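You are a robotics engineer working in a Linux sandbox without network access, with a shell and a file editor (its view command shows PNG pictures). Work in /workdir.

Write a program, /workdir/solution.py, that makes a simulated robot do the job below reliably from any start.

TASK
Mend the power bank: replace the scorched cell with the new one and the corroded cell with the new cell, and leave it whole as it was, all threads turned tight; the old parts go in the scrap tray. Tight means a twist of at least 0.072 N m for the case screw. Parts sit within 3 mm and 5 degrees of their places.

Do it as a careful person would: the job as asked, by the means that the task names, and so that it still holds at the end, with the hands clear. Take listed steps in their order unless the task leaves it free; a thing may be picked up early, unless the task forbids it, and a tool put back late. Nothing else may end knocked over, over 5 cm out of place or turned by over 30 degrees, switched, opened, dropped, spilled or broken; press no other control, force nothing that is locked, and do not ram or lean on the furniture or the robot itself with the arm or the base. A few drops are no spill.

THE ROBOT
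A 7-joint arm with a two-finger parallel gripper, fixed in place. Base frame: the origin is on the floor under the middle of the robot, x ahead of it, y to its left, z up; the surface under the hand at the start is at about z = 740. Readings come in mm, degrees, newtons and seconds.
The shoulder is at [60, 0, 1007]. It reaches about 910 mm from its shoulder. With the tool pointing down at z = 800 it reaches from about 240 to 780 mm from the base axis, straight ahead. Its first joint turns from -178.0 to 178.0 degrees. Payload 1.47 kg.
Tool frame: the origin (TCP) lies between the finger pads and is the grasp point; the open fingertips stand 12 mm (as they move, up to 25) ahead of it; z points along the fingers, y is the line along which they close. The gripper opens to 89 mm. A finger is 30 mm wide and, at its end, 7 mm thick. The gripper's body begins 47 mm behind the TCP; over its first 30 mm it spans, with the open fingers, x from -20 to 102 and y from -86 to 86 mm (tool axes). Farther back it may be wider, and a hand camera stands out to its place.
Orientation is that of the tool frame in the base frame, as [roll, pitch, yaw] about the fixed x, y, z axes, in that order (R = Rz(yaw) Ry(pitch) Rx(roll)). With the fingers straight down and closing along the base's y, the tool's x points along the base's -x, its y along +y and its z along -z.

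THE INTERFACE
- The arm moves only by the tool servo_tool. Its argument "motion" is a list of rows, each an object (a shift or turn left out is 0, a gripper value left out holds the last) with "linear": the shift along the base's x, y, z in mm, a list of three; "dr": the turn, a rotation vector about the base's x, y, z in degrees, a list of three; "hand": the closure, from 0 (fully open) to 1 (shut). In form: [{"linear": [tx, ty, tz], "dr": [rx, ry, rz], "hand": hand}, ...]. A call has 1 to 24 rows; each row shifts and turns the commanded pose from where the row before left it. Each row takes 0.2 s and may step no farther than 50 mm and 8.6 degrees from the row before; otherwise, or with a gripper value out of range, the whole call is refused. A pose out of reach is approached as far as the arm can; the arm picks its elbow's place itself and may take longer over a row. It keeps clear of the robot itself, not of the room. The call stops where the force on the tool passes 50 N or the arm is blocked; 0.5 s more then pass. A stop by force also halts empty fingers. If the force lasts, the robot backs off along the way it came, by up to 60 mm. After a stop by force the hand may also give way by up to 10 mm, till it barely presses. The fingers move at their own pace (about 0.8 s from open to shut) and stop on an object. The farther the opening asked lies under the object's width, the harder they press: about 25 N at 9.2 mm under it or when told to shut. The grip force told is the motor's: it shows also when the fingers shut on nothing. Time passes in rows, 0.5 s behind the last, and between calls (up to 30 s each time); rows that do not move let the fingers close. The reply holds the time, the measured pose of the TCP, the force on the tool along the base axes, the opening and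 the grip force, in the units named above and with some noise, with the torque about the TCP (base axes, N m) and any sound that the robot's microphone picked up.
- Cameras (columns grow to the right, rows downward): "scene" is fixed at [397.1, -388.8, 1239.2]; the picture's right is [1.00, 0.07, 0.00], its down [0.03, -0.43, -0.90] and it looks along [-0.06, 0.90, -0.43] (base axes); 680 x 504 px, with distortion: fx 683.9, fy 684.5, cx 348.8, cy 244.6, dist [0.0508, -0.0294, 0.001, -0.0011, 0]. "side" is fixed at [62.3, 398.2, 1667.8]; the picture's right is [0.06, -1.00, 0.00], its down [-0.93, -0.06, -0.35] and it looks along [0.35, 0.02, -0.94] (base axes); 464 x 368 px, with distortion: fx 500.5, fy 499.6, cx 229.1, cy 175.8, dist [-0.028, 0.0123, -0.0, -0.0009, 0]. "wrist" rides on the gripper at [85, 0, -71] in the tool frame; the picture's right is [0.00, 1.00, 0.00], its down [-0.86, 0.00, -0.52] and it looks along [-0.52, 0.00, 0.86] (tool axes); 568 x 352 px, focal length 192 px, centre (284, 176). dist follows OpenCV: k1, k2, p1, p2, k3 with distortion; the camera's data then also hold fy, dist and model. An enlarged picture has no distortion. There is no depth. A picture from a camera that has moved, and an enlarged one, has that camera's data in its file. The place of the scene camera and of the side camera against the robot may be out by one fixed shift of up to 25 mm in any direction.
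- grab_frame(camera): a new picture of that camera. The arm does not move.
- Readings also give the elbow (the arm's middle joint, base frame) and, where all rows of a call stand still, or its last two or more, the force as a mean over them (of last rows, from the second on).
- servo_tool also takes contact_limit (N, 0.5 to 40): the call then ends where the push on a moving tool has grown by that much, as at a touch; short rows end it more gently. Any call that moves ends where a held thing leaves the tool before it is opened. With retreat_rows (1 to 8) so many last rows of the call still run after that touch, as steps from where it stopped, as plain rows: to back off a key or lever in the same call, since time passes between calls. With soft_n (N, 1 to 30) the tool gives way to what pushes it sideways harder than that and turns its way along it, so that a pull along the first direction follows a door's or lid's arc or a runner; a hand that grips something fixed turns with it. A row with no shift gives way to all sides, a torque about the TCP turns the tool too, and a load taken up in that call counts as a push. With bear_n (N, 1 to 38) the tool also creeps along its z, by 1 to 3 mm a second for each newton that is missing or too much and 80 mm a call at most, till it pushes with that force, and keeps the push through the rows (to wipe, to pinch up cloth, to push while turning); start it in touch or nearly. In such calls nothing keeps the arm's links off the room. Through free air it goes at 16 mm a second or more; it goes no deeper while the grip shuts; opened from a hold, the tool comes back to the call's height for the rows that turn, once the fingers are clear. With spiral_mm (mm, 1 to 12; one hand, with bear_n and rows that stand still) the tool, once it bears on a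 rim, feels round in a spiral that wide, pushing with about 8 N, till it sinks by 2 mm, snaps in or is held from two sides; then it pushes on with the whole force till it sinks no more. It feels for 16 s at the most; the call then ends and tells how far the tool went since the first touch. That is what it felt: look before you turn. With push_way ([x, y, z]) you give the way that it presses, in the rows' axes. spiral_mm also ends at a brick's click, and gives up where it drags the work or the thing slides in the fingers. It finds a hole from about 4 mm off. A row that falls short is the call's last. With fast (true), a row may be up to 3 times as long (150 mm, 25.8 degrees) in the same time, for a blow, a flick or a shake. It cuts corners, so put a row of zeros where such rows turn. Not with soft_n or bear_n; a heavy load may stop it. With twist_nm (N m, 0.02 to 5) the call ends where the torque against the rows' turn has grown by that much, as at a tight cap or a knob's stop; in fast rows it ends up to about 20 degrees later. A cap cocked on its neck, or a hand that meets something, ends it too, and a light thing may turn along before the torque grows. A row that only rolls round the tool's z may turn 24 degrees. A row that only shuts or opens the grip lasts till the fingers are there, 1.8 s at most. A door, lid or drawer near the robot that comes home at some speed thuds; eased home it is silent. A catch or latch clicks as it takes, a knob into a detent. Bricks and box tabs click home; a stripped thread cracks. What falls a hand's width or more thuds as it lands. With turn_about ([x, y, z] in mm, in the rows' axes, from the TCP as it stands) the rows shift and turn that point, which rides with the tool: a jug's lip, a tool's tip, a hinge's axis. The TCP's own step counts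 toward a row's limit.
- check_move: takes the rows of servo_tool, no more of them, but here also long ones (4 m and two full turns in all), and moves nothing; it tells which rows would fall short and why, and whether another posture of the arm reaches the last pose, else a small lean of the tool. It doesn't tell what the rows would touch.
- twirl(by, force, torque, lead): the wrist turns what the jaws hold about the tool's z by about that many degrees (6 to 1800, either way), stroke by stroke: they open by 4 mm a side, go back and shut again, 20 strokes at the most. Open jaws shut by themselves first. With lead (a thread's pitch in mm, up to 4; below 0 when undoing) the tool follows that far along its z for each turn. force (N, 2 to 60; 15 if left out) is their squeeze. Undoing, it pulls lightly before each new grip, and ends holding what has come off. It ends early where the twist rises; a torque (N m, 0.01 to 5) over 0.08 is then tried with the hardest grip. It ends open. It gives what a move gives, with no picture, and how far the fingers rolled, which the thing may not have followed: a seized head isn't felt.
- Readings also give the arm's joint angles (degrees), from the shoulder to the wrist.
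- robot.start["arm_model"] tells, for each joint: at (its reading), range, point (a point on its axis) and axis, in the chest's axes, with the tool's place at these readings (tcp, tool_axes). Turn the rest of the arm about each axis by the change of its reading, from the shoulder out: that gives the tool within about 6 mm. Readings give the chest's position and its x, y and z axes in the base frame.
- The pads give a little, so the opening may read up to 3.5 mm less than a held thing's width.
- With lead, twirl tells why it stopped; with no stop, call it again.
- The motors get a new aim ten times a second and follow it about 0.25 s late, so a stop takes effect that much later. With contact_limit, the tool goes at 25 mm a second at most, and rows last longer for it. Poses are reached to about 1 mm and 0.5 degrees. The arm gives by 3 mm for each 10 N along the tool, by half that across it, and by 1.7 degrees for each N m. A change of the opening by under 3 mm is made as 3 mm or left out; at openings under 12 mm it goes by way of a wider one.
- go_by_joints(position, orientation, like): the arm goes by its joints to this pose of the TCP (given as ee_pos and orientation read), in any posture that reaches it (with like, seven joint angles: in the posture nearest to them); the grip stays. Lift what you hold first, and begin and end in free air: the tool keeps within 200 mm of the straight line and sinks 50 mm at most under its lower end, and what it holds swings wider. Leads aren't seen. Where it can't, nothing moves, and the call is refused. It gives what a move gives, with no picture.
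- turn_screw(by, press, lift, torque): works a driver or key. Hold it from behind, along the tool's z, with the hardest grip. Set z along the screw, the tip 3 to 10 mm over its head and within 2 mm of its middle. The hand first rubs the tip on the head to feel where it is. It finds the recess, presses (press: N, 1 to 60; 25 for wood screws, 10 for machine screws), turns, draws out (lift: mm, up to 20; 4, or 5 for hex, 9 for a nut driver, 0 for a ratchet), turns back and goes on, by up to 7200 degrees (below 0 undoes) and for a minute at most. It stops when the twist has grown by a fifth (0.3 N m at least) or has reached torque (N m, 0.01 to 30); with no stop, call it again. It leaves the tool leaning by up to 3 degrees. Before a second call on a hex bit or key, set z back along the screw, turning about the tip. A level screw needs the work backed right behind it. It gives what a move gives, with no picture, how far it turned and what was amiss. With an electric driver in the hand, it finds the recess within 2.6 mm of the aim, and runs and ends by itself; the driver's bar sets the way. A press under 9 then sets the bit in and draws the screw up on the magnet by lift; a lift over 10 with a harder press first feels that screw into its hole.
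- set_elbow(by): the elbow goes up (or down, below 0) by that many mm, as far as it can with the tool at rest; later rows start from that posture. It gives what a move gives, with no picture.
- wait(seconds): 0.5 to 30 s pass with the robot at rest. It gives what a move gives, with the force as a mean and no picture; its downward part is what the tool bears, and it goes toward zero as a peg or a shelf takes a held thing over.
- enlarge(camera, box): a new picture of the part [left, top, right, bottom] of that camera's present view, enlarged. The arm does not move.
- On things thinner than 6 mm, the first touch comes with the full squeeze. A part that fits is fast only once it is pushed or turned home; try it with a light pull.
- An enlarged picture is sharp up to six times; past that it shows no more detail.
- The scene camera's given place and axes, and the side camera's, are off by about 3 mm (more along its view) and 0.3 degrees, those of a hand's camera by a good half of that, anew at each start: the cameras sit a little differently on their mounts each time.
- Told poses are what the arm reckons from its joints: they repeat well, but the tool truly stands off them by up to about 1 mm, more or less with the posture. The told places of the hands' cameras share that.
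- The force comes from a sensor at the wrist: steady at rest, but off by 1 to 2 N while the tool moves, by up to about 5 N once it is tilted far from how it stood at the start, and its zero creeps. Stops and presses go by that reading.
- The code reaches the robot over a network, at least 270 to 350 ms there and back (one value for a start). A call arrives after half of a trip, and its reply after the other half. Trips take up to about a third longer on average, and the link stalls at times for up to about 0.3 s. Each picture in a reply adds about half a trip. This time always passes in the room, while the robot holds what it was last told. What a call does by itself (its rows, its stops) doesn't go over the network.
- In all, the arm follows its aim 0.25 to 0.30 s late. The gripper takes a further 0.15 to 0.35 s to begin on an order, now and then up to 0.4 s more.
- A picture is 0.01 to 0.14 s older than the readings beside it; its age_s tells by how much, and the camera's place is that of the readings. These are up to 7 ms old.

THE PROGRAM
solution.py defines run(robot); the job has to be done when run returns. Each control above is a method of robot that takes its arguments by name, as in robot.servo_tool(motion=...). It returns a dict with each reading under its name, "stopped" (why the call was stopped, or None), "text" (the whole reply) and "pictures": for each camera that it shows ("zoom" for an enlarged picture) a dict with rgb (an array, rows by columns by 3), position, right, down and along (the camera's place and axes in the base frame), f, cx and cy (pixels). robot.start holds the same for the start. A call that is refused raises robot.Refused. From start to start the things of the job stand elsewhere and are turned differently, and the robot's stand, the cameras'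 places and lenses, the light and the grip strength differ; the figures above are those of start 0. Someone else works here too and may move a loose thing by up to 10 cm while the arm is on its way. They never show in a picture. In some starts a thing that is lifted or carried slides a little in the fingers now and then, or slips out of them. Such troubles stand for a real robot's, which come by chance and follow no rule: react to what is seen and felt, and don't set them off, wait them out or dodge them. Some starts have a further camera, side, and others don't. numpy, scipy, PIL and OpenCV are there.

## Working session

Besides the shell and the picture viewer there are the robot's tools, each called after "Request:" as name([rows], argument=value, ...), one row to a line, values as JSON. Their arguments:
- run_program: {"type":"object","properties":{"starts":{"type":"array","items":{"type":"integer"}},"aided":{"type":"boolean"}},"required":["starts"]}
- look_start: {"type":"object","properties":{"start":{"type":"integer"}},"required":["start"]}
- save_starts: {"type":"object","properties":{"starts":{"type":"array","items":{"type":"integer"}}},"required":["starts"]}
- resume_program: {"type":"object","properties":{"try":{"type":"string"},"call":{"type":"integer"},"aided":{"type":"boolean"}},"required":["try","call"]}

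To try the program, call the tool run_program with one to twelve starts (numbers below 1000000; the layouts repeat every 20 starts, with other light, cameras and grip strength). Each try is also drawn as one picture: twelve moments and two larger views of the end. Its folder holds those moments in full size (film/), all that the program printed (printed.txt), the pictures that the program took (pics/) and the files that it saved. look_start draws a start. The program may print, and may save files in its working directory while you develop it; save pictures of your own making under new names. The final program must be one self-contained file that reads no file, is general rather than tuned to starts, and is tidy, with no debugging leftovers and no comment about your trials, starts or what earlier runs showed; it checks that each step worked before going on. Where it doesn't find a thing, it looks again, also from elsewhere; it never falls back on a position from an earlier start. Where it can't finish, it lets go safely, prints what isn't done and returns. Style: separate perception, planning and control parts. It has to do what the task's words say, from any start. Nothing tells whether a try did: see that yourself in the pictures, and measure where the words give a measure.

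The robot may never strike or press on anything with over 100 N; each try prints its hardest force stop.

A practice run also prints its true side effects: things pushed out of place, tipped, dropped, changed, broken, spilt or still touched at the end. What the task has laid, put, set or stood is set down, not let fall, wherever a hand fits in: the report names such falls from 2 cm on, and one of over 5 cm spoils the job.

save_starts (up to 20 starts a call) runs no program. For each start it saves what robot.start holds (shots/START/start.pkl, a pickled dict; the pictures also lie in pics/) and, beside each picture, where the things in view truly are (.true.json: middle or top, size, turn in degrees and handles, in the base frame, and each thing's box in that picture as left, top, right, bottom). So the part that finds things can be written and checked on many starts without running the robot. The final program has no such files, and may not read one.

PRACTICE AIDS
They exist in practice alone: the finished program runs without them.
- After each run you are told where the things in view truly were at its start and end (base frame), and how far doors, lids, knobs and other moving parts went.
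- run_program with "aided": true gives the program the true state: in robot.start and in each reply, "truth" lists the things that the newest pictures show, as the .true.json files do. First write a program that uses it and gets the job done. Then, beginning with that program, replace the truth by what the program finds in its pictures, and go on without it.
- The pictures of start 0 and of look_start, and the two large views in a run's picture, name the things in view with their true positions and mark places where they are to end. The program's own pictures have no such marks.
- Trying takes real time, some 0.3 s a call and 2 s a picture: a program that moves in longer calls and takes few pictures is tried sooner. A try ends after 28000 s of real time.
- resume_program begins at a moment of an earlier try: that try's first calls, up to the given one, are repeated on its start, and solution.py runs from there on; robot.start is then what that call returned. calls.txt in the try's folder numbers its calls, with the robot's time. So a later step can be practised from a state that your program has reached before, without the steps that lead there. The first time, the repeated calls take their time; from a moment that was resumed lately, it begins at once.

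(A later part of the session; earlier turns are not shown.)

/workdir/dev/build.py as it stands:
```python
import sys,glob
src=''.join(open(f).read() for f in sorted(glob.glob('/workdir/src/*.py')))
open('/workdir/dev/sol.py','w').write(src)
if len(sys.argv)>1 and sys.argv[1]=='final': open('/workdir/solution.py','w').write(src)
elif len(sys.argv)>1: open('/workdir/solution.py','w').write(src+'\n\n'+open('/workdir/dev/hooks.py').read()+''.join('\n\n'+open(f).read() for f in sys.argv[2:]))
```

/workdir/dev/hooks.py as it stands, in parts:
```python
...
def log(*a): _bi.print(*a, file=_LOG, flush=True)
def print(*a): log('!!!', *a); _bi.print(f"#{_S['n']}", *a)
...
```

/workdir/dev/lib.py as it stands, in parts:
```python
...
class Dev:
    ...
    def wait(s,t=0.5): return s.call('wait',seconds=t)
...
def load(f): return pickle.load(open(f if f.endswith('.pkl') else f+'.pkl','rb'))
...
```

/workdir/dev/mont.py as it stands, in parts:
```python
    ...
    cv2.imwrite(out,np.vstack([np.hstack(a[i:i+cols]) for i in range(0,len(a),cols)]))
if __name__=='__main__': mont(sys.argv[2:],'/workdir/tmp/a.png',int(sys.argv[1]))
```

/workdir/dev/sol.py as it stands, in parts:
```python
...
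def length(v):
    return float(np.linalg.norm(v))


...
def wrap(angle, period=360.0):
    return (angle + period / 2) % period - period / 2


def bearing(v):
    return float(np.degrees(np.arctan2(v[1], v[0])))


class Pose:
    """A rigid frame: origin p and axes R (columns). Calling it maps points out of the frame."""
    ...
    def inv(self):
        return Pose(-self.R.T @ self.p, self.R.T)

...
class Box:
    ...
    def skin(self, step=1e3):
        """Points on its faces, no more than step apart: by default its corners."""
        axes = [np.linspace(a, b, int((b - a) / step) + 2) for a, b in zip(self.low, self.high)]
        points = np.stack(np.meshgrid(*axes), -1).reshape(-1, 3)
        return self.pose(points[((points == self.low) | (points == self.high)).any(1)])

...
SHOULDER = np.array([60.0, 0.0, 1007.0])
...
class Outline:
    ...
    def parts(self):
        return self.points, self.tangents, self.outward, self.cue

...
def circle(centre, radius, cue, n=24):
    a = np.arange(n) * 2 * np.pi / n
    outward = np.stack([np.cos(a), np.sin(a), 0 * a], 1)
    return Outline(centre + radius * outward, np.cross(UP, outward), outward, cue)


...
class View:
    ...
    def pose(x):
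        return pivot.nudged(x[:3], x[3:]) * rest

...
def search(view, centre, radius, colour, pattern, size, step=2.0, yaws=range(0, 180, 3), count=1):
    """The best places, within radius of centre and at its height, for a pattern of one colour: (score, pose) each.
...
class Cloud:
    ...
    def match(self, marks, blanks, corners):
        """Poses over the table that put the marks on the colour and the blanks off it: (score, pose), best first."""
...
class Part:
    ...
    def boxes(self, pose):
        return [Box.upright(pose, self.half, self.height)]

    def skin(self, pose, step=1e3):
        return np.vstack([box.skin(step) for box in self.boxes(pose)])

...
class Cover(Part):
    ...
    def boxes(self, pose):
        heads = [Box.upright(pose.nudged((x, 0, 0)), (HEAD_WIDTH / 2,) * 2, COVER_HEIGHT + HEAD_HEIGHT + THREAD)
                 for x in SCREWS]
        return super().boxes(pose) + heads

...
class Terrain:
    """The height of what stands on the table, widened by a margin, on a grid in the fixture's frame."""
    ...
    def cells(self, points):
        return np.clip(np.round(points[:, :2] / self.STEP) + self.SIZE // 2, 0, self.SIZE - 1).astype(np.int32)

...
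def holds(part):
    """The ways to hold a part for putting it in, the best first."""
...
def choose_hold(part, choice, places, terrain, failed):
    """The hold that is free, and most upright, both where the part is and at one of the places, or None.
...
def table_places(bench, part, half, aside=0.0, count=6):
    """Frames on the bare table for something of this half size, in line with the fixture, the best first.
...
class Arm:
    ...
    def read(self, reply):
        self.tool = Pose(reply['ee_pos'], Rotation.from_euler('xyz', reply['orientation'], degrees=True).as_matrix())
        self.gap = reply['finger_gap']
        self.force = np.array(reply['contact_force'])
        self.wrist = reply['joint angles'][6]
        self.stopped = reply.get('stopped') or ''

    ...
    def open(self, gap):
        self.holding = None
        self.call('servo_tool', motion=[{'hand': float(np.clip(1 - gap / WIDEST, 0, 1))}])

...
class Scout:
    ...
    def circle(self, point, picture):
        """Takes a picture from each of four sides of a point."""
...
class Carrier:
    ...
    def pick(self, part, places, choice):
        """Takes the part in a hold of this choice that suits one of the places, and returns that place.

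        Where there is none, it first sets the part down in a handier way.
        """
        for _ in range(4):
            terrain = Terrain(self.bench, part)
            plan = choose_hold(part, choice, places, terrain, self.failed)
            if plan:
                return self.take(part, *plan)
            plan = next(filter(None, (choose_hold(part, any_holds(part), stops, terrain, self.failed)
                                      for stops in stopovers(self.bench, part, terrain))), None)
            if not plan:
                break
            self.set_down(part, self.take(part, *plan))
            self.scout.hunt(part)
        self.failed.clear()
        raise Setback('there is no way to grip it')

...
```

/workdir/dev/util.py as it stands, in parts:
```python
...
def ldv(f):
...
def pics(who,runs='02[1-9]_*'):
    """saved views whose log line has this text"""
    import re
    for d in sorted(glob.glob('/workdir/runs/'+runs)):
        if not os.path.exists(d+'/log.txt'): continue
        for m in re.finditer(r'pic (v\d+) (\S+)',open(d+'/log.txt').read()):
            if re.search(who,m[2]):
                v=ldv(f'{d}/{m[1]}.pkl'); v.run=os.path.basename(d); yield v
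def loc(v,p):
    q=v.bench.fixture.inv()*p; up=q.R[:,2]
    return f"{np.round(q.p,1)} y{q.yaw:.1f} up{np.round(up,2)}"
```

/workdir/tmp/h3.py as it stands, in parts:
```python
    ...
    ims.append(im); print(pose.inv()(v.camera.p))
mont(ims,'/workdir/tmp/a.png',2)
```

```bash
cd /workdir && cat > tmp/q7.py <<'E'
import sys,re,glob,pickle,numpy as np
sys.path.insert(0,'/workdir/dev')
import sol
from sol import *
for d in sorted(glob.glob('/workdir/runs/'+sys.argv[1]+'*')):
    fs=sorted(glob.glob(d+'/v0[12]*.pkl'))
    if not fs: continue
    b=pickle.load(open(fs[0],'rb'))['bench'][1]['fixture']; F=Pose(b[1],b[2])
    last=0; out=[]
    for l in open(d+'/log.txt'):
        m=re.match(r'#(\d+) \d+s (\S*) \[([^\]]*)\] y(\S+) t\[([^\]]*)\].* q7 (-?\d+)',l)
        if not m or int(m[1])<12: continue
        p=F(np.array(m[3].split(),float)); yaw=float(m[4])+F.yaw; t=np.array(m[5].split(),float)
        if np.abs(t).max()>5: continue
        off=wrap(int(m[6])-(bearing(p-SHOULDER)-yaw))
        if abs(wrap(off-last))>12: out.append(f"#{m[1]}:{off:.0f}(r{length((p-SHOULDER)[:2]):.0f},{m[2].split('<')[0]})"); last=off
    print(d[-11:],' '.join(out)[:700])
E
python3 dev/build.py >/dev/null; python3 tmp/q7.py 028; python3 tmp/q7.py 038
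```

```text
028_start47 #174:13(r538,carry) #181:-3(r390,go) #212:11(r503,carry) #219:-3(r390,go)
028_start48 #146:13(r506,carry) #155:0(r454,go) #237:16(r507,go) #244:-2(r375,carry)
028_start49 #162:-15(r389,go) #164:1(r432,go) #200:-15(r389,go) #202:0(r435,go)
028_start50 #30:12(r540,roll) #32:0(r540,roll) #34:12(r540,roll) #36:0(r541,roll) #38:12(r540,roll) #40:0(r540,roll) #43:12(r541,open) #44:0(r540,roll) #137:13(r480,feel) #158:1(r441,go) #176:14(r635,go)
028_start51 #178:13(r498,carry) #185:-7(r372,go) #213:9(r510,carry) #223:-5(r372,go)
028_start52 #265:12(r326,carry) #288:-0(r368,roll) #407:-13(r531,feel) #415:7(r333,go)
028_start53 #175:12(r500,carry) #182:-4(r378,go) #213:8(r462,carry) #241:-4(r378,go)
028_start54 #162:-15(r234,go) #164:2(r391,go) #196:-16(r330,go) #200:-3(r357,go)
028_start55 #160:12(r307,go) #161:-5(r305,go) #235:8(r307,carry) #388:-5(r469,go) #394:12(r294,carry) #413:-7(r469,carry) #418:13(r303,carry) #424:-9(r469,carry) #431:8(r403,go)
028_start56 
028_start57 #163:15(r485,pick) #177:-1(r424,go) #205:12(r545,carry) #215:-1(r422,go)
028_start58 
038_start60 #152:-20(r359,go) #155:-7(r402,go) #161:-24(r366,go) #164:-8(r404,go) #168:6(r399,go) #175:24(r390,set_down) #184:4(r424,go) #190:-9(r485,go) #224:-22(r518,take) #228:-8(r521,go) #368:-20(r492,take) #372:-6(r443,mount) #437:13(r380,go) #442:-2(r469,go) #450:10(r384,go) #455:-2(r471,go) #472:14(r384,go) #477:-3(r472,go) #481:10(r381,go) #486:-2(r467,go) #494:15(r384,go) #497:3(r420,go) #584:-19(r518,go) #594:-7(r458,open) #654:-20(r390,take) #676:7(r426,mount) #682:19(r484,feel) #686:-3(r434,go) #688:14(r491,go) #691:30(r492,roll) #693:8(r491,roll) #695:30(r492,roll) #697:9(r491,roll) #700:29(r492,roll) #702:8(r492,roll) #704:29(r491,roll) #706:8(r492,roll) #708:29(r491,roll) #710:7(r491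,roll
038_start61 #29:-14(r585,roll) #31:2(r585,roll) #33:-14(r585,roll) #35:2(r585,roll) #37:-14(r585,roll) #39:2(r585,roll) #41:-14(r585,roll) #43:2(r585,roll) #45:-14(r585,roll) #47:2(r585,roll) #49:-14(r586,roll) #51:2(r585,roll) #53:-14(r586,roll) #55:2(r585,roll) #57:-13(r586,roll) #59:2(r585,roll) #61:-14(r586,roll) #63:2(r585,roll) #65:-14(r585,roll) #67:2(r585,roll) #76:-15(r608,roll) #78:2(r608,roll) #80:-15(r608,roll) #82:2(r609,roll) #84:-15(r609,roll) #86:2(r609,roll) #88:-15(r608,roll) #90:3(r609,roll) #92:-15(r609,roll) #94:2(r609,roll) #96:-15(r609,roll) #98:2(r609,roll) #100:-15(r609,roll) #102:2(r609,roll) #104:-14(r609,roll) #106:2(r608,roll) #108:-14(r609,roll) #110:2(r609,roll) #112:-14(r
038_start62 #151:-22(r340,go) #156:-4(r417,go) #160:-22(r354,go) #163:-9(r391,go) #171:-26(r353,go) #174:-10(r390,go) #180:-26(r354,go) #183:-10(r391,go) #191:-26(r353,go) #194:-10(r390,go) #200:-25(r354,go) #203:-9(r390,go) #211:-26(r353,go) #214:-9(r390,go) #220:-26(r353,go) #223:-9(r391,go) #231:-26(r353,go) #234:-9(r390,go) #240:-26(r354,go) #243:-10(r390,go) #251:-27(r354,go) #254:-10(r390,go) #260:-26(r354,go) #263:-10(r390,go) #271:-26(r353,go) #274:-9(r390,go) #280:-26(r354,go) #283:-9(r391,go)
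038_start63 #199:35(r431,go) #201:7(r464,go) #204:20(r521,go) #216:35(r546,scrap) #227:14(r598,go) #235:26(r528,mount) #237:39(r466,mount) #245:18(r485,go) #247:30(r507,go) #251:47(r430,go) #253:32(r473,go) #263:44(r472,take) #282:21(r469,go) #284:40(r519,go) #300:16(r469,go) #302:30(r510,go) #306:49(r399,go) #308:32(r438,go) #309:17(r454,go) #311:32(r488,go) #319:50(r401,go) #321:36(r439,go) #322:22(r455,go) #324:34(r489,go) #328:50(r400,go) #330:36(r438,go) #331:23(r454,go) #339:44(r439,go) #344:28(r455,go) #348:45(r438,go) #353:28(r454,go) #361:46(r439,go) #366:32(r455,go) #370:46(r439,go) #375:33(r454,go) #383:47(r439,go) #453:35(r622,go) #485:51(r454,go) #487:38(r588,go) #506:51(r455,go) #562:32(r6
038_start64 #13:-17(r545,go) #37:-5(r536,roll) #39:-22(r536,roll) #41:-5(r535,roll) #43:-22(r536,roll) #45:-5(r536,roll) #47:-22(r536,roll) #49:-6(r536,roll) #51:-23(r535,roll) #53:-5(r536,roll) #55:-21(r536,roll) #57:-5(r535,roll) #59:-21(r536,roll) #61:-6(r536,roll) #63:-22(r535,roll) #65:-5(r535,roll) #78:-23(r560,roll) #80:-6(r561,roll) #82:-24(r561,roll) #84:-6(r561,roll) #86:-24(r561,roll) #88:-5(r560,roll) #90:-24(r561,roll) #92:-6(r561,roll) #94:-24(r561,roll) #96:-5(r561,roll) #98:-24(r561,roll) #100:-5(r561,roll) #102:-23(r561,roll) #104:-6(r560,roll) #106:-23(r561,roll) #108:-4(r561,roll) #110:-23(r561,roll) #112:-6(r561,roll) #114:-23(r560,roll) #116:-5(r560,roll) #196:16(r501,go) #202:42(r4
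038_start65 #151:-12(r376,go) #155:2(r462,go) #157:-12(r293,go) #166:2(r307,go) #202:-13(r354,go) #206:0(r444,go) #210:-19(r338,go) #215:-3(r416,go) #223:-22(r338,go) #226:-9(r382,go) #232:-23(r340,go) #235:-8(r383,go) #245:-23(r339,go) #248:-8(r382,go) #254:-24(r337,go) #257:-9(r380,go) #267:-22(r338,go) #270:-8(r382,go) #276:-24(r337,go) #279:-9(r381,go) #289:-22(r339,go) #292:-9(r381,go) #298:-24(r338,go) #301:-8(r381,go) #311:-22(r338,go) #314:-8(r382,go) #320:-24(r337,go) #323:-9(r380,go) #333:-22(r338,go) #336:-9(r382,go) #342:-24(r337,go) #345:-9(r380,go) #357:4(r528,go) #376:16(r497,go) #383:-9(r483,go) #387:6(r390,go) #389:-9(r458,go) #396:4(r387,mount) #401:-9(r444,feel) #419:4(r425,go) #421:1
038_start66 #172:14(r496,take) #186:-0(r438,go) #190:-18(r389,go) #192:8(r492,go) #205:-5(r415,go) #210:17(r503,go) #214:42(r409,go) #216:12(r437,go) #217:-6(r450,go) #223:-30(r566,go) #235:-7(r492,go) #239:-27(r475,go) #243:-11(r553,go) #248:-29(r524,go) #252:-13(r603,go) #254:1(r438,go) #262:-21(r392,set_down) #269:-7(r401,release) #270:7(r400,go) #273:29(r344,go) #275:9(r380,go) #282:22(r344,go) #284:7(r380,go) #307:23(r344,go) #309:7(r380,go) #316:26(r344,go) #318:8(r380,go) #332:-12(r491,lower) #340:8(r389,go) #342:-16(r501,go) #352:-2(r443,rise) #391:-25(r538,go) #398:-10(r496,go) #402:-26(r603,go) #411:-7(r467,mount) #452:7(r378,go) #454:21(r332,go) #456:8(r368,go) #463:26(r329,go) #465:8(r364,go
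038_start67 #153:-13(r368,go) #157:-1(r443,go) #161:-24(r360,go) #166:-4(r434,go) #171:13(r395,take) #183:-3(r421,go) #184:-21(r391,go) #190:7(r443,go) #200:-10(r402,rise) #203:-25(r369,go) #206:-7(r411,go) #212:-23(r340,go) #215:-7(r387,go) #223:8(r391,take) #236:-5(r376,rise) #239:-17(r327,go) #244:-3(r404,go) #248:-22(r326,go) #251:-7(r378,go) #263:13(r453,scrap) #273:-4(r391,go) #291:-18(r397,go) #293:4(r459,go) #295:17(r476,go) #297:32(r423,go) #299:44(r403,go) #301:15(r447,go) #308:39(r442,go) #325:8(r451,go) #327:38(r454,go) #343:21(r424,go) #344:3(r442,go) #357:21(r274,go) #366:41(r270,go) #368:54(r270,go) #370:34(r290,go) #377:49(r349,go) #379:24(r390,go) #380:12(r407,go) #384:44(r270,go) #386:
038_start68 #161:-13(r409,go) #164:11(r460,go) #166:28(r486,go) #172:48(r402,go) #174:28(r444,go) #175:13(r461,go) #177:29(r486,go) #181:48(r402,go) #183:30(r445,go) #184:15(r462,go) #186:30(r487,go) #192:49(r401,go) #194:32(r443,go) #195:18(r461,go) #197:31(r486,go) #201:50(r402,go) #203:33(r445,go) #204:19(r462,go) #206:33(r487,go) #212:50(r402,go) #214:35(r444,go) #215:22(r461,go) #219:43(r432,go) #224:23(r463,go) #230:44(r431,go) #235:24(r461,go) #239:45(r431,go) #244:25(r462,go) #250:44(r430,go) #255:27(r461,go) #259:46(r428,go) #264:28(r460,go) #270:45(r430,go) #275:30(r461,go) #279:46(r430,go) #284:30(r461,go)
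038_start69 #158:-27(r330,go) #161:-13(r366,go) #167:-26(r340,go) #170:-10(r378,go) #178:-26(r339,go) #181:-11(r377,go) #187:-27(r339,go) #190:-11(r377,go) #198:-26(r340,go) #201:-10(r377,go) #207:-26(r341,go) #210:-10(r377,go) #218:-26(r340,go) #221:-11(r377,go) #227:-26(r341,go) #230:-10(r378,go) #238:-27(r340,go) #241:-10(r377,go) #247:-26(r340,go) #250:-10(r377,go) #258:-27(r340,go) #261:-11(r377,go) #267:-26(r340,go) #270:-10(r378,go) #278:-26(r340,go) #281:-10(r377,go) #287:-26(r339,go) #290:-12(r376,go)
038_start70 #180:14(r544,go) #183:1(r573,go) #196:15(r574,go) #223:3(r473,go) #271:19(r629,go) #275:3(r615,go) #281:21(r625,go) #283:9(r618,go) #308:-35(r616,go) #312:-23(r687,go) #316:-35(r618,go) #321:-22(r690,go) #340:-37(r496,go) #378:-24(r678,go) #411:-49(r473,go) #431:-36(r610,go) #435:-24(r682,go) #440:-36(r611,go) #444:-24(r684,go) #453:-49(r477,mount) #464:-22(r668,go) #497:-50(r473,go)
038_start71 #156:-20(r324,go) #159:-7(r378,go) #165:-22(r321,go) #168:-8(r370,go) #197:6(r433,take) #207:-7(r402,go) #212:6(r477,go) #216:-21(r401,go) #219:-3(r435,go) #221:13(r477,go) #223:-16(r436,go) #225:4(r432,go) #232:18(r497,scrap) #241:-13(r373,go) #243:7(r470,go) #253:20(r406,mount) #256:40(r395,go) #261:14(r421,go) #265:40(r406,go) #270:11(r442,go) #272:27(r463,go) #276:45(r428,go) #290:30(r603,go) #294:14(r572,go) #300:34(r571,go) #302:20(r571,go) #326:35(r571,go) #328:22(r571,go) #362:3(r451,go) #365:20(r517,go) #369:41(r450,go) #371:13(r452,go) #374:25(r516,go) #394:161(r505,go) #398:174(r559,go) #403:156(r505,go) #407:172(r562,go) #414:153(r507,go) #418:174(r561,go) #423:151(r504,go) #427:
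```

```bash
cd /workdir && cat > solution.py <<'E'
import numpy as np
def run(robot):
    def show(tag,r): print(tag, r['t'], r['ee_pos'], r['orientation'], r['joint angles'], r['elbow'], r['stopped'], {k:v for k,v in r.items() if 'reach' in k})
    r=robot.wait(seconds=0.5); show('now',r)
    try:
        r=robot.set_elbow(by=300); show('elbow',r); print(r['text'][:300])
    except robot.Refused as e: print('refused',e)
    dz=1100-r['ee_pos'][2]
    r=robot.servo_tool(motion=[{'linear':[0,0,dz/10]}]*10); show('up',r)
    p=np.array(r['ee_pos']); b=np.degrees(np.arctan2(p[1],p[0]-60)); yaw=r['orientation'][2]
    try:
        r=robot.go_by_joints(position=p.tolist(),orientation=r['orientation'],like=[b,10,0,80,0,70,(b-yaw+180)%360-180]); show('joints',r); print(r['text'][:300])
    except robot.Refused as e: print('refused',e)
    try:
        r=robot.set_elbow(by=300); show('elbow',r); print(r['text'][:300])
    except robot.Refused as e: print('refused',e)
E
```

```text
(no output)
```

Request:
resume_program(try="038_start66", call=524)

```text
start 66: the program ran to its end; ended at 1282 s after 5 calls; force stops 0; side effects: pb bad3 on the floor; picture: runs/039_start66/film.png
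truly, at the start (base frame, mm): lower case middle [484.0, 258.0, 789.0], turned -45.0 degrees; circuit board middle [484.0, 258.0, 824.0], turned -45.0 degrees; top cover middle [484.0, 258.0, 808.0], turned -45.0 degrees; cell middle [620.0, 83.0, 776.0], turned -45.0 degrees; cell middle [663.0, 40.0, 776.0], turned -45.0 degrees; case screw middle [442.0, 300.0, 833.0], turned -45.0 degrees; case screw middle [526.0, 216.0, 833.0], turned -45.0 degrees; scrap tray top [297.0, 389.0, 742.0], turned -63.0 degrees; scrap tray middle [297.0, 389.0, 755.0], turned -63.0 degrees; leaflet middle [700.0, 422.0, 873.0], turned -33.0 degrees; stubby screwdriver middle [684.0, 107.0, 792.0], turned -3.0 degrees
truly, at the end (base frame, mm): lower case middle [484.0, 258.0, 789.0], turned -45.0 degrees; circuit board middle [638.0, -40.0, 748.0], turned -45.0 degrees; top cover middle [506.0, 63.0, 768.0], turned -33.0 degrees; cell middle [454.0, 287.0, 782.0], turned -45.0 degrees; cell middle [469.0, 273.0, 782.0], turned -63.0 degrees; cell middle [484.0, 258.0, 782.0], turned -45.0 degrees; cell middle [499.0, 243.0, 782.0], turned -58.0 degrees; cell middle [514.0, 228.0, 782.0], turned -45.0 degrees; case screw middle [455.0, 96.0, 793.0], turned -168.0 degrees; case screw middle [556.0, 31.0, 793.0], turned -140.0 degrees; scorched cell middle [337.0, 359.0, 774.0], turned -45.0 degrees; scrap tray top [297.0, 389.0, 742.0], turned -63.0 degrees; stubby screwdriver middle [684.0, 107.0, 792.0], turned -3.0 degrees; scrap tray middle [297.0, 389.0, 755.0], turned -63.0 degrees; leaflet middle [700.0, 422.0, 873.0], turned -33.0 degrees
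now 1270.1 [441.9, 215.0, 890.2] [179.9, 0.0, 44.8] [-102.7, -57.3, 96.6, 99.5, -121.8, -79.3, 117.9] [165.8, 232.0, 1160.1] None {}
elbow 1272.0 [442.0, 214.9, 890.8] [179.9, -0.1, 44.8] [-123.4, -31.5, 140.4, 94.6, -157.8, -61.8, 145.8] [190.9, 138.0, 1236.1] None {'out of reach, approached as far as the arm can': 'row 1'}
t: 1272.0
ee_pos: [442.0, 214.9, 890.8]
orientation: [179.9, -0.1, 44.8]
contact_force: [-0.2, -1.1, -0.3]
ft_torque: [0.15, -0.02, 0.0]
finger_gap: 27.5
grip_force: 0.0
joint angles: [-123.4, -31.5, 140.4, 94.6, -157.8, -61.8, 145.8]
elbow: [190.9, 138.0, 1236.1]
out of reach, approached as far as 
up 1274.8 [441.4, 214.9, 1099.9] [179.9, -0.2, 44.8] [-130.6, -29.1, 142.8, 60.7, -162.8, -94.9, 152.6] [201.0, 114.9, 1242.9] None {}
joints 1281.0 [441.5, 215.0, 1099.5] [179.8, -0.3, 44.7] [29.5, -7.8, 0.0, 103.8, -0.1, 83.7, -15.2] [70.0, 5.9, 1304.0] None {}
t: 1281.0
ee_pos: [441.5, 215.0, 1099.5]
orientation: [179.8, -0.3, 44.7]
contact_force: [-0.6, -0.3, -0.1]
ft_torque: [0.04, -0.08, 0.02]
finger_gap: 27.5
grip_force: 0.1
joint angles: [29.5, -7.8, 0.0, 103.8, -0.1, 83.7, -15.2]
elbow: [70.0, 5.9, 1304.0]
chest position: [0.0, -0.1, 1007.2]
chest a
elbow 1282.1 [441.7, 214.9, 1099.7] [179.8, -0.3, 44.6] [29.5, -7.9, 0.0, 103.8, -0.1, 83.7, -15.2] [70.0, 5.9, 1304.0] None {'out of reach, approached as far as the arm can': 'row 1'}
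t: 1282.1
ee_pos: [441.7, 214.9, 1099.7]
orientation: [179.8, -0.3, 44.6]
contact_force: [-0.3, -0.3, -0.2]
ft_torque: [0.05, -0.05, 0.01]
finger_gap: 27.5
grip_force: 0.0
joint angles: [29.5, -7.9, 0.0, 103.8, -0.1, 83.7, -15.2]
elbow: [70.0, 5.9, 1304.0]
out of reach, approached as far as the arm
```

Request:
resume_program(try="038_start71", call=394)

```text
start 71: the program ran to its end; ended at 980 s after 5 calls; force stops 0; side effects: none; picture: runs/040_start71/film.png
truly, at the start (base frame, mm): lower case middle [378.0, 293.0, 789.0], turned -45.0 degrees; circuit board middle [378.0, 293.0, 824.0], turned -45.0 degrees; top cover middle [378.0, 293.0, 808.0], turned -45.0 degrees; cell middle [514.0, 118.0, 776.0], turned -45.0 degrees; cell middle [557.0, 76.0, 776.0], turned -45.0 degrees; case screw middle [336.0, 335.0, 833.0], turned -45.0 degrees; case screw middle [420.0, 251.0, 833.0], turned -45.0 degrees; scrap tray top [282.0, 452.0, 742.0], turned -11.0 degrees; stubby screwdriver middle [578.0, 143.0, 792.0], turned -3.0 degrees
truly, at the end (base frame, mm): lower case middle [378.0, 293.0, 789.0], turned -45.0 degrees; circuit board middle [407.0, 108.0, 748.0], turned -45.0 degrees; top cover middle [207.0, 337.0, 768.0], turned -45.0 degrees; cell middle [348.0, 323.0, 782.0], turned -45.0 degrees; cell middle [598.0, -27.0, 772.0], turned 146.0 degrees; cell middle [378.0, 293.0, 782.0], turned -45.0 degrees; cell middle [557.0, 76.0, 776.0], turned -45.0 degrees; cell middle [408.0, 264.0, 782.0], turned -45.0 degrees; case screw middle [165.0, 380.0, 793.0], turned -162.0 degrees; case screw middle [249.0, 295.0, 793.0], turned -165.0 degrees; scorched cell middle [261.0, 454.0, 774.0], turned -45.0 degrees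; corroded cell middle [393.0, 278.0, 782.0], turned -45.0 degrees; scrap tray top [282.0, 452.0, 742.0], turned -11.0 degrees; stubby screwdriver middle [578.0, 143.0, 792.0], turned -3.0 degrees
now 966.0 [565.4, 4.0, 900.4] [179.9, 0.1, 135.0] [21.4, 46.3, -40.9, 70.6, -150.4, -73.2, 26.2] [295.1, 55.1, 1181.1] None {}
elbow 967.5 [565.8, 4.1, 899.9] [179.9, 0.1, 135.0] [17.2, 44.4, -32.3, 69.9, -156.9, -71.8, 30.4] [293.8, 42.9, 1185.1] None {'out of reach, approached as far as the arm can': 'row 1'}
t: 967.5
ee_pos: [565.8, 4.1, 899.9]
orientation: [179.9, 0.1, 135.0]
contact_force: [0.4, -0.3, 0.0]
ft_torque: [0.06, 0.08, -0.01]
finger_gap: 88.8
grip_force: 0.2
joint angles: [17.2, 44.4, -32.3, 69.9, -156.9, -71.8, 30.4]
elbow: [293.8, 42.9, 1185.1]
out of reach, approached as far as the arm c
up 969.9 [565.4, 4.1, 1034.2] [179.9, 0.1, 135.0] [4.6, 45.8, -12.8, 39.7, -170.9, -94.9, 41.4] [306.0, 7.9, 1173.9] None {'out of reach, approached as far as the arm can': 'row 7 (row 7: joint 6 at its end (1 is at the shoulder); short by 6.0 mm and 0.0 degrees)'}
joints 978.2 [565.5, 4.2, 1034.2] [179.8, 0.2, 135.0] [-4.7, 4.9, 5.4, 100.1, -0.5, 74.7, -134.2] [136.8, -1.0, 1293.9] None {}
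t: 978.2
ee_pos: [565.5, 4.2, 1034.2]
orientation: [179.8, 0.2, 135.0]
contact_force: [0.4, 0.0, 0.4]
ft_torque: [0.01, 0.07, -0.01]
finger_gap: 88.8
grip_force: 0.1
joint angles: [-4.7, 4.9, 5.4, 100.1, -0.5, 74.7, -134.2]
elbow: [136.8, -1.0, 1293.9]
chest position: [-0.1, -0.1, 1007.0]
chest axes
elbow 979.4 [565.5, 4.0, 1034.2] [179.8, 0.2, 134.9] [-4.7, 4.9, 5.4, 100.1, -0.5, 74.7, -134.1] [136.8, -1.0, 1293.9] None {'out of reach, approached as far as the arm can': 'row 1'}
t: 979.4
ee_pos: [565.5, 4.0, 1034.2]
orientation: [179.8, 0.2, 134.9]
contact_force: [0.5, -0.1, 0.4]
ft_torque: [0.04, 0.07, 0.0]
finger_gap: 88.8
grip_force: 0.1
joint angles: [-4.7, 4.9, 5.4, 100.1, -0.5, 74.7, -134.1]
elbow: [136.8, -1.0, 1293.9]
out of reach, approached as far as the arm can:
```

Request:
resume_program(try="038_start68", call=212)

```text
start 68: the program ran to its end; ended at 511 s after 5 calls; force stops 0; side effects: none; picture: runs/041_start68/film.png
truly, at the start (base frame, mm): lower case middle [520.0, 223.0, 789.0], turned -45.0 degrees; circuit board middle [520.0, 223.0, 824.0], turned -45.0 degrees; top cover middle [520.0, 223.0, 808.0], turned -45.0 degrees; cell middle [655.0, 47.0, 776.0], turned -45.0 degrees; cell middle [698.0, 5.0, 776.0], turned -45.0 degrees; case screw middle [478.0, 265.0, 833.0], turned -45.0 degrees; case screw middle [562.0, 181.0, 833.0], turned -45.0 degrees; scrap tray top [358.0, 298.0, 742.0], turned -69.0 degrees; scrap tray middle [358.0, 298.0, 755.0], turned -69.0 degrees
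truly, at the end (base frame, mm): lower case middle [519.0, 223.0, 789.0], turned -45.0 degrees; circuit board middle [463.0, 186.0, 748.0], turned -46.0 degrees; top cover middle [549.0, 42.0, 768.0], turned -45.0 degrees; cell middle [490.0, 253.0, 782.0], turned -45.0 degrees; cell middle [655.0, 47.0, 776.0], turned -45.0 degrees; cell middle [519.0, 223.0, 782.0], turned -45.0 degrees; cell middle [698.0, 5.0, 776.0], turned -45.0 degrees; cell middle [549.0, 193.0, 782.0], turned -45.0 degrees; case screw middle [507.0, 84.0, 793.0], turned -166.0 degrees; case screw middle [591.0, 0.0, 793.0], turned -165.0 degrees; scorched cell middle [505.0, 238.0, 782.0], turned -45.0 degrees; corroded cell middle [534.0, 208.0, 782.0], turned -45.0 degrees; scrap tray top [358.0, 298.0, 742.0], turned -69.0 degrees; scrap tray middle [358.0, 298.0, 755.0], turned -69.0 degrees; stubby screwdriver middle [719.0, 72.0, 792.0], turned -3.0 degrees
now 497.5 [431.2, 154.5, 900.0] [180.0, 0.2, -134.9] [-61.6, 75.0, 107.8, 131.0, -67.1, 92.8, -152.7] [236.9, -220.9, 1099.1] None {}
elbow 499.3 [431.0, 154.4, 900.2] [180.0, 0.1, -134.9] [-78.8, 31.0, 106.5, 135.4, -34.9, 59.4, -175.3] [136.0, -126.0, 1265.8] None {'out of reach, approached as far as the arm can': 'row 1'}
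t: 499.3
ee_pos: [431.0, 154.4, 900.2]
orientation: [180.0, 0.1, -134.9]
contact_force: [0.0, 0.2, -0.2]
ft_torque: [-0.02, 0.0, 0.02]
finger_gap: 88.9
grip_force: 0.0
joint angles: [-78.8, 31.0, 106.5, 135.4, -34.9, 59.4, -175.3]
elbow: [136.0, -126.0, 1265.8]
out of reach, approached as far as the
up 502.2 [430.7, 154.2, 1100.0] [179.9, 0.2, -134.8] [-67.6, 46.7, 122.7, 107.4, -38.4, 99.6, -167.3] [175.1, -162.0, 1229.1] None {}
joints 509.5 [430.9, 154.5, 1099.8] [179.8, 0.4, -134.8] [-4.8, -16.3, 22.9, 110.5, 6.6, 84.3, 151.4] [25.8, 23.0, 1302.1] None {}
t: 509.5
ee_pos: [430.9, 154.5, 1099.8]
orientation: [179.8, 0.4, -134.8]
contact_force: [-0.3, -0.1, -0.2]
ft_torque: [0.03, -0.05, 0.02]
finger_gap: 88.9
grip_force: 0.0
joint angles: [-4.8, -16.3, 22.9, 110.5, 6.6, 84.3, 151.4]
elbow: [25.8, 23.0, 1302.1]
chest position: [-0.1, 0.1, 1006.7]
chest
elbow 510.6 [430.8, 154.4, 1099.8] [179.8, 0.4, -134.8] [-4.8, -16.3, 22.9, 110.5, 6.6, 84.4, 151.4] [25.8, 23.0, 1302.1] None {'out of reach, approached as far as the arm can': 'row 1'}
t: 510.6
ee_pos: [430.8, 154.4, 1099.8]
orientation: [179.8, 0.4, -134.8]
contact_force: [0.0, 0.1, -0.1]
ft_torque: [0.0, -0.02, 0.02]
finger_gap: 88.9
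grip_force: 0.1
joint angles: [-4.8, -16.3, 22.9, 110.5, 6.6, 84.4, 151.4]
elbow: [25.8, 23.0, 1302.1]
out of reach, approached as far as the arm c
```

```bash
cd /workdir && cat > tmp/nook.py <<'E'
import sys,re,glob; sys.path.insert(0,'/workdir/dev')
from util import *
import sol; from sol import *
def cases(pat='038'):
    for d in sorted(glob.glob('/workdir/runs/'+pat+'*')):
        L=open(d+'/log.txt').read().split('\n'); seen=[]
        for i,l in enumerate(L):
            if 'no way to grip' in l:
                name=l.split('The ')[1].split(':')[0]
                nxt=[re.search(r'pic (v\d+)',x) for x in L[i:i+40]]; nxt=[m[1] for m in nxt if m]
                if not nxt: continue
                v=ldv(f'{d}/{nxt[0]}.pkl'); parts=[p for p in v.bench.parts if p.name==name and p.lost]
                if not parts: continue
                p=parts[0]
                if any(length(p.middle-s)<6 for s in seen): continue
                seen.append(p.middle); yield d[-2:],nxt[0],v,p
if __name__=='__main__':
    ims=[]
    for run,pic,v,p in cases():
        b=v.bench; T=Terrain(b,p,0); c=b.fixture.inv()(p.middle); k=T.SIZE//2
        im=cv2.applyColorMap(np.clip(np.sqrt(T.heights)*25,0,255).astype('uint8'),cv2.COLORMAP_OCEAN)
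        for box in p.boxes(p.pose): cv2.polylines(im,[cv2.convexHull(T.cells(b.fixture.inv()(box.skin())))],True,(0,0,255),1)
        x,y=int(c[0])+k,int(c[1])+k; im=cv2.resize(im[y-100:y+100,x-120:x+120][::-1],None,fx=1.3,fy=1.3)
        cv2.putText(im,f'{run} {pic} {p.name} z{c[2]:.0f} t{p.pose.tilt:.0f}',(2,12),0,0.4,(255,255,255)); ims.append(im); print(run,pic,p.name,np.round(c),loc(v,p.pose))
    while len(ims)%4: ims.append(0*ims[0])
    cv2.imwrite('/workdir/tmp/a.png',np.vstack([np.hstack(ims[i:i+4]) for i in range(0,len(ims),4)]))
E
python3 tmp/nook.py
```

```text
60 v047 scorched cell [-115.  -50.    8.] [-131.5  -21.4    8.4] y117.3 up[ 0.5  -0.86 -0.01]
60 v118 corroded cell [-65. -67.   8.] [-64.8 -99.    8. ] y89.7 up[0.   1.   0.01]
60 v212 screwdriver [156.  11.  14.] [140.9 -34.1   6.8] y78.0 up[0.31 0.94 0.15]
61 v119 board [  6. -60.   9.] [  6.5 -59.9   1.2] y1.3 up[-0.  0.  1.]
62 v023 board [  0. -48.   8.] [  0.4 -47.7   0. ] y-179.5 up[0. 0. 1.]
63 v063 corroded cell [-91. -45.   9.] [-120.3  -31.7    9. ] y-116.5 up[ 0.91 -0.41 -0.  ]
64 v027 board [-15. -89.  15.] [-11.3 -83.7  11.6] y148.7 up[-0.45 -0.74  0.5 ]
65 v039 scorched cell [-59. -66.   9.] [-59.3 -33.9   8.7] y85.1 up[ 0. -1. -0.]
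65 v181 screwdriver [ 33. -76.  14.] [-12.5 -88.7   8. ] y11.4 up[0.96 0.26 0.13]
66 v147 board [ 320. -100.    9.] [ 319.8 -100.7    1.3] y0.0 up[0.   0.04 1.  ]
68 v023 board [-14. -66.   9.] [-14.1 -66.1   1.2] y178.8 up[-0.   -0.03  1.  ]
69 v023 board [  1. -61.   8.] [  0.7 -61.3   0. ] y179.8 up[0. 0. 1.]
70 v084 new cell [418. -13.   9.] [395.2   9.6   8.9] y-18.7 up[ 0.71 -0.71  0.  ]
71 v089 new cell [382. -72.  33.] [381.8 -72.2   0. ] y-0.0 up[-0.  0.  1.]
71 v113 corroded cell [-114.   17.   10.] [-135.8   -6.9    7.2] y46.1 up[0.68 0.72 0.09]
71 v122 corroded cell [-117.   14.   15.] [-135.3   -8.5    0.9] y53.6 up[0.57 0.7  0.43]
```

View /workdir/tmp/a.png

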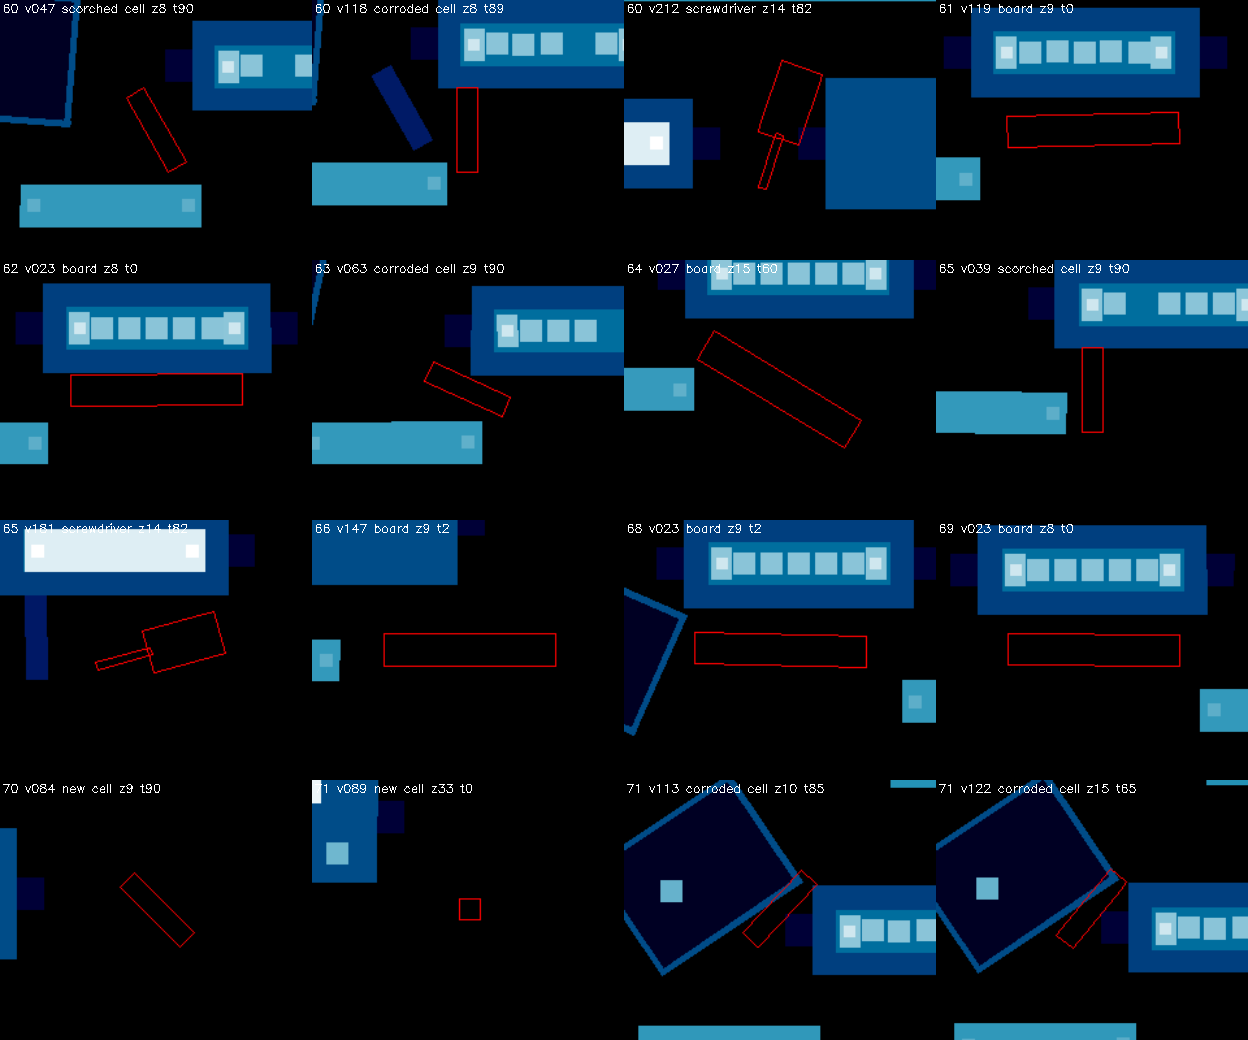

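```bash
cd /workdir && cat > tmp/lay.py <<'E'
import sys,re,glob,copy; sys.path.insert(0,'/workdir/dev')
from util import *
import sol; from sol import *
def benches():
    out={}
    for d in sorted(glob.glob('/workdir/runs/028*')+glob.glob('/workdir/runs/038*')):
        k=int(d[-2:])%20
        if k in out: continue
        m=re.search(r'pic (v\d+) sight<take',open(d+'/log.txt').read())
        v=ldv(f'{d}/{m[1]}.pkl'); out[k]=v.bench
    return dict(sorted(out.items()))
def top(b,extra=()):
    T=Terrain(b,None,0); k=T.SIZE//2
    im=cv2.applyColorMap(np.clip(np.sqrt(T.heights)*25,0,255).astype('uint8'),cv2.COLORMAP_OCEAN)
    P,room=b.table; c=T.cells(b.fixture.inv()(P[room>0]))
    for x,y in c:
        if T.heights[y,x]==0: im[y-2:y+3,x-2:x+3]=70
    s=T.cells(b.fixture.inv()(SHOULDER[None]))[0]
    for r in (300,560,660): cv2.circle(im,(int(s[0]),int(s[1])),r,(0,160,160),2)
    for pts,col in extra: cv2.polylines(im,[cv2.convexHull(T.cells(b.fixture.inv()(pts)))],True,col,2)
    return cv2.resize(im[k-220:k+240,k-450:k+450][::-1],None,fx=.35,fy=.35,interpolation=cv2.INTER_AREA)
def parked(b):
    for p in b.parts[:2]:
        pl=parking(b,p) if 'parking' in sol.__dict__ else table_places(b,p,p.half,150)
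        plan=choose_hold(p,holds(p),pl,Terrain(b,p),[])
        if not plan: print('no park',p.name,len(pl)); continue
        p.pose=plan[2]
    return b
def sheet(ims,n=4):
    while len(ims)%n: ims.append(0*ims[0])
    cv2.imwrite('/workdir/tmp/a.png',np.vstack([np.hstack(ims[i:i+n]) for i in range(0,len(ims),n)]))
if __name__=='__main__':
    ims=[]
    for k,b in benches().items():
        im=top(parked(b)); cv2.putText(im,str(k),(2,12),0,0.5,(0,0,255)); ims.append(im)
    sheet(ims)
E
python3 tmp/lay.py
```

```text
Traceback (most recent call last):
  File "/workdir/tmp/lay.py", line 34, in <module>
    for k,b in benches().items():
               ~~~~~~~^^
  File "/workdir/tmp/lay.py", line 10, in benches
    v=ldv(f'{d}/{m[1]}.pkl'); out[k]=v.bench
                 ~^^^
TypeError: 'NoneType' object is not subscriptable
```

View /workdir/tmp/a.png

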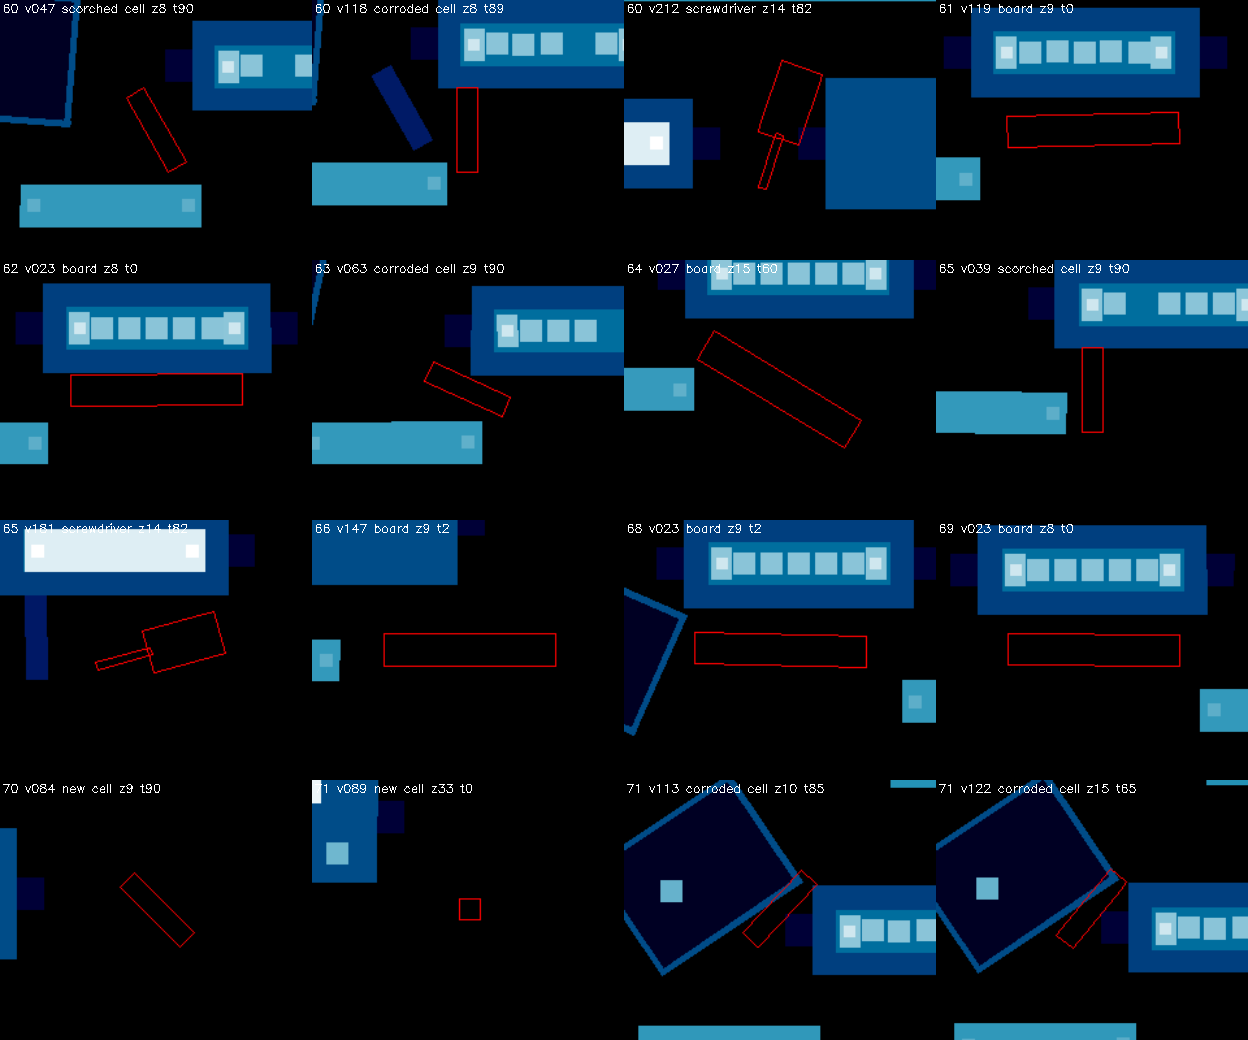

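```bash
cd /workdir && sed -i "s/pic (v\\\\d+) sight<take/pic (v\\\\d+) sight</" tmp/lay.py && python3 tmp/lay.py && echo ok
```

```text
ok
```

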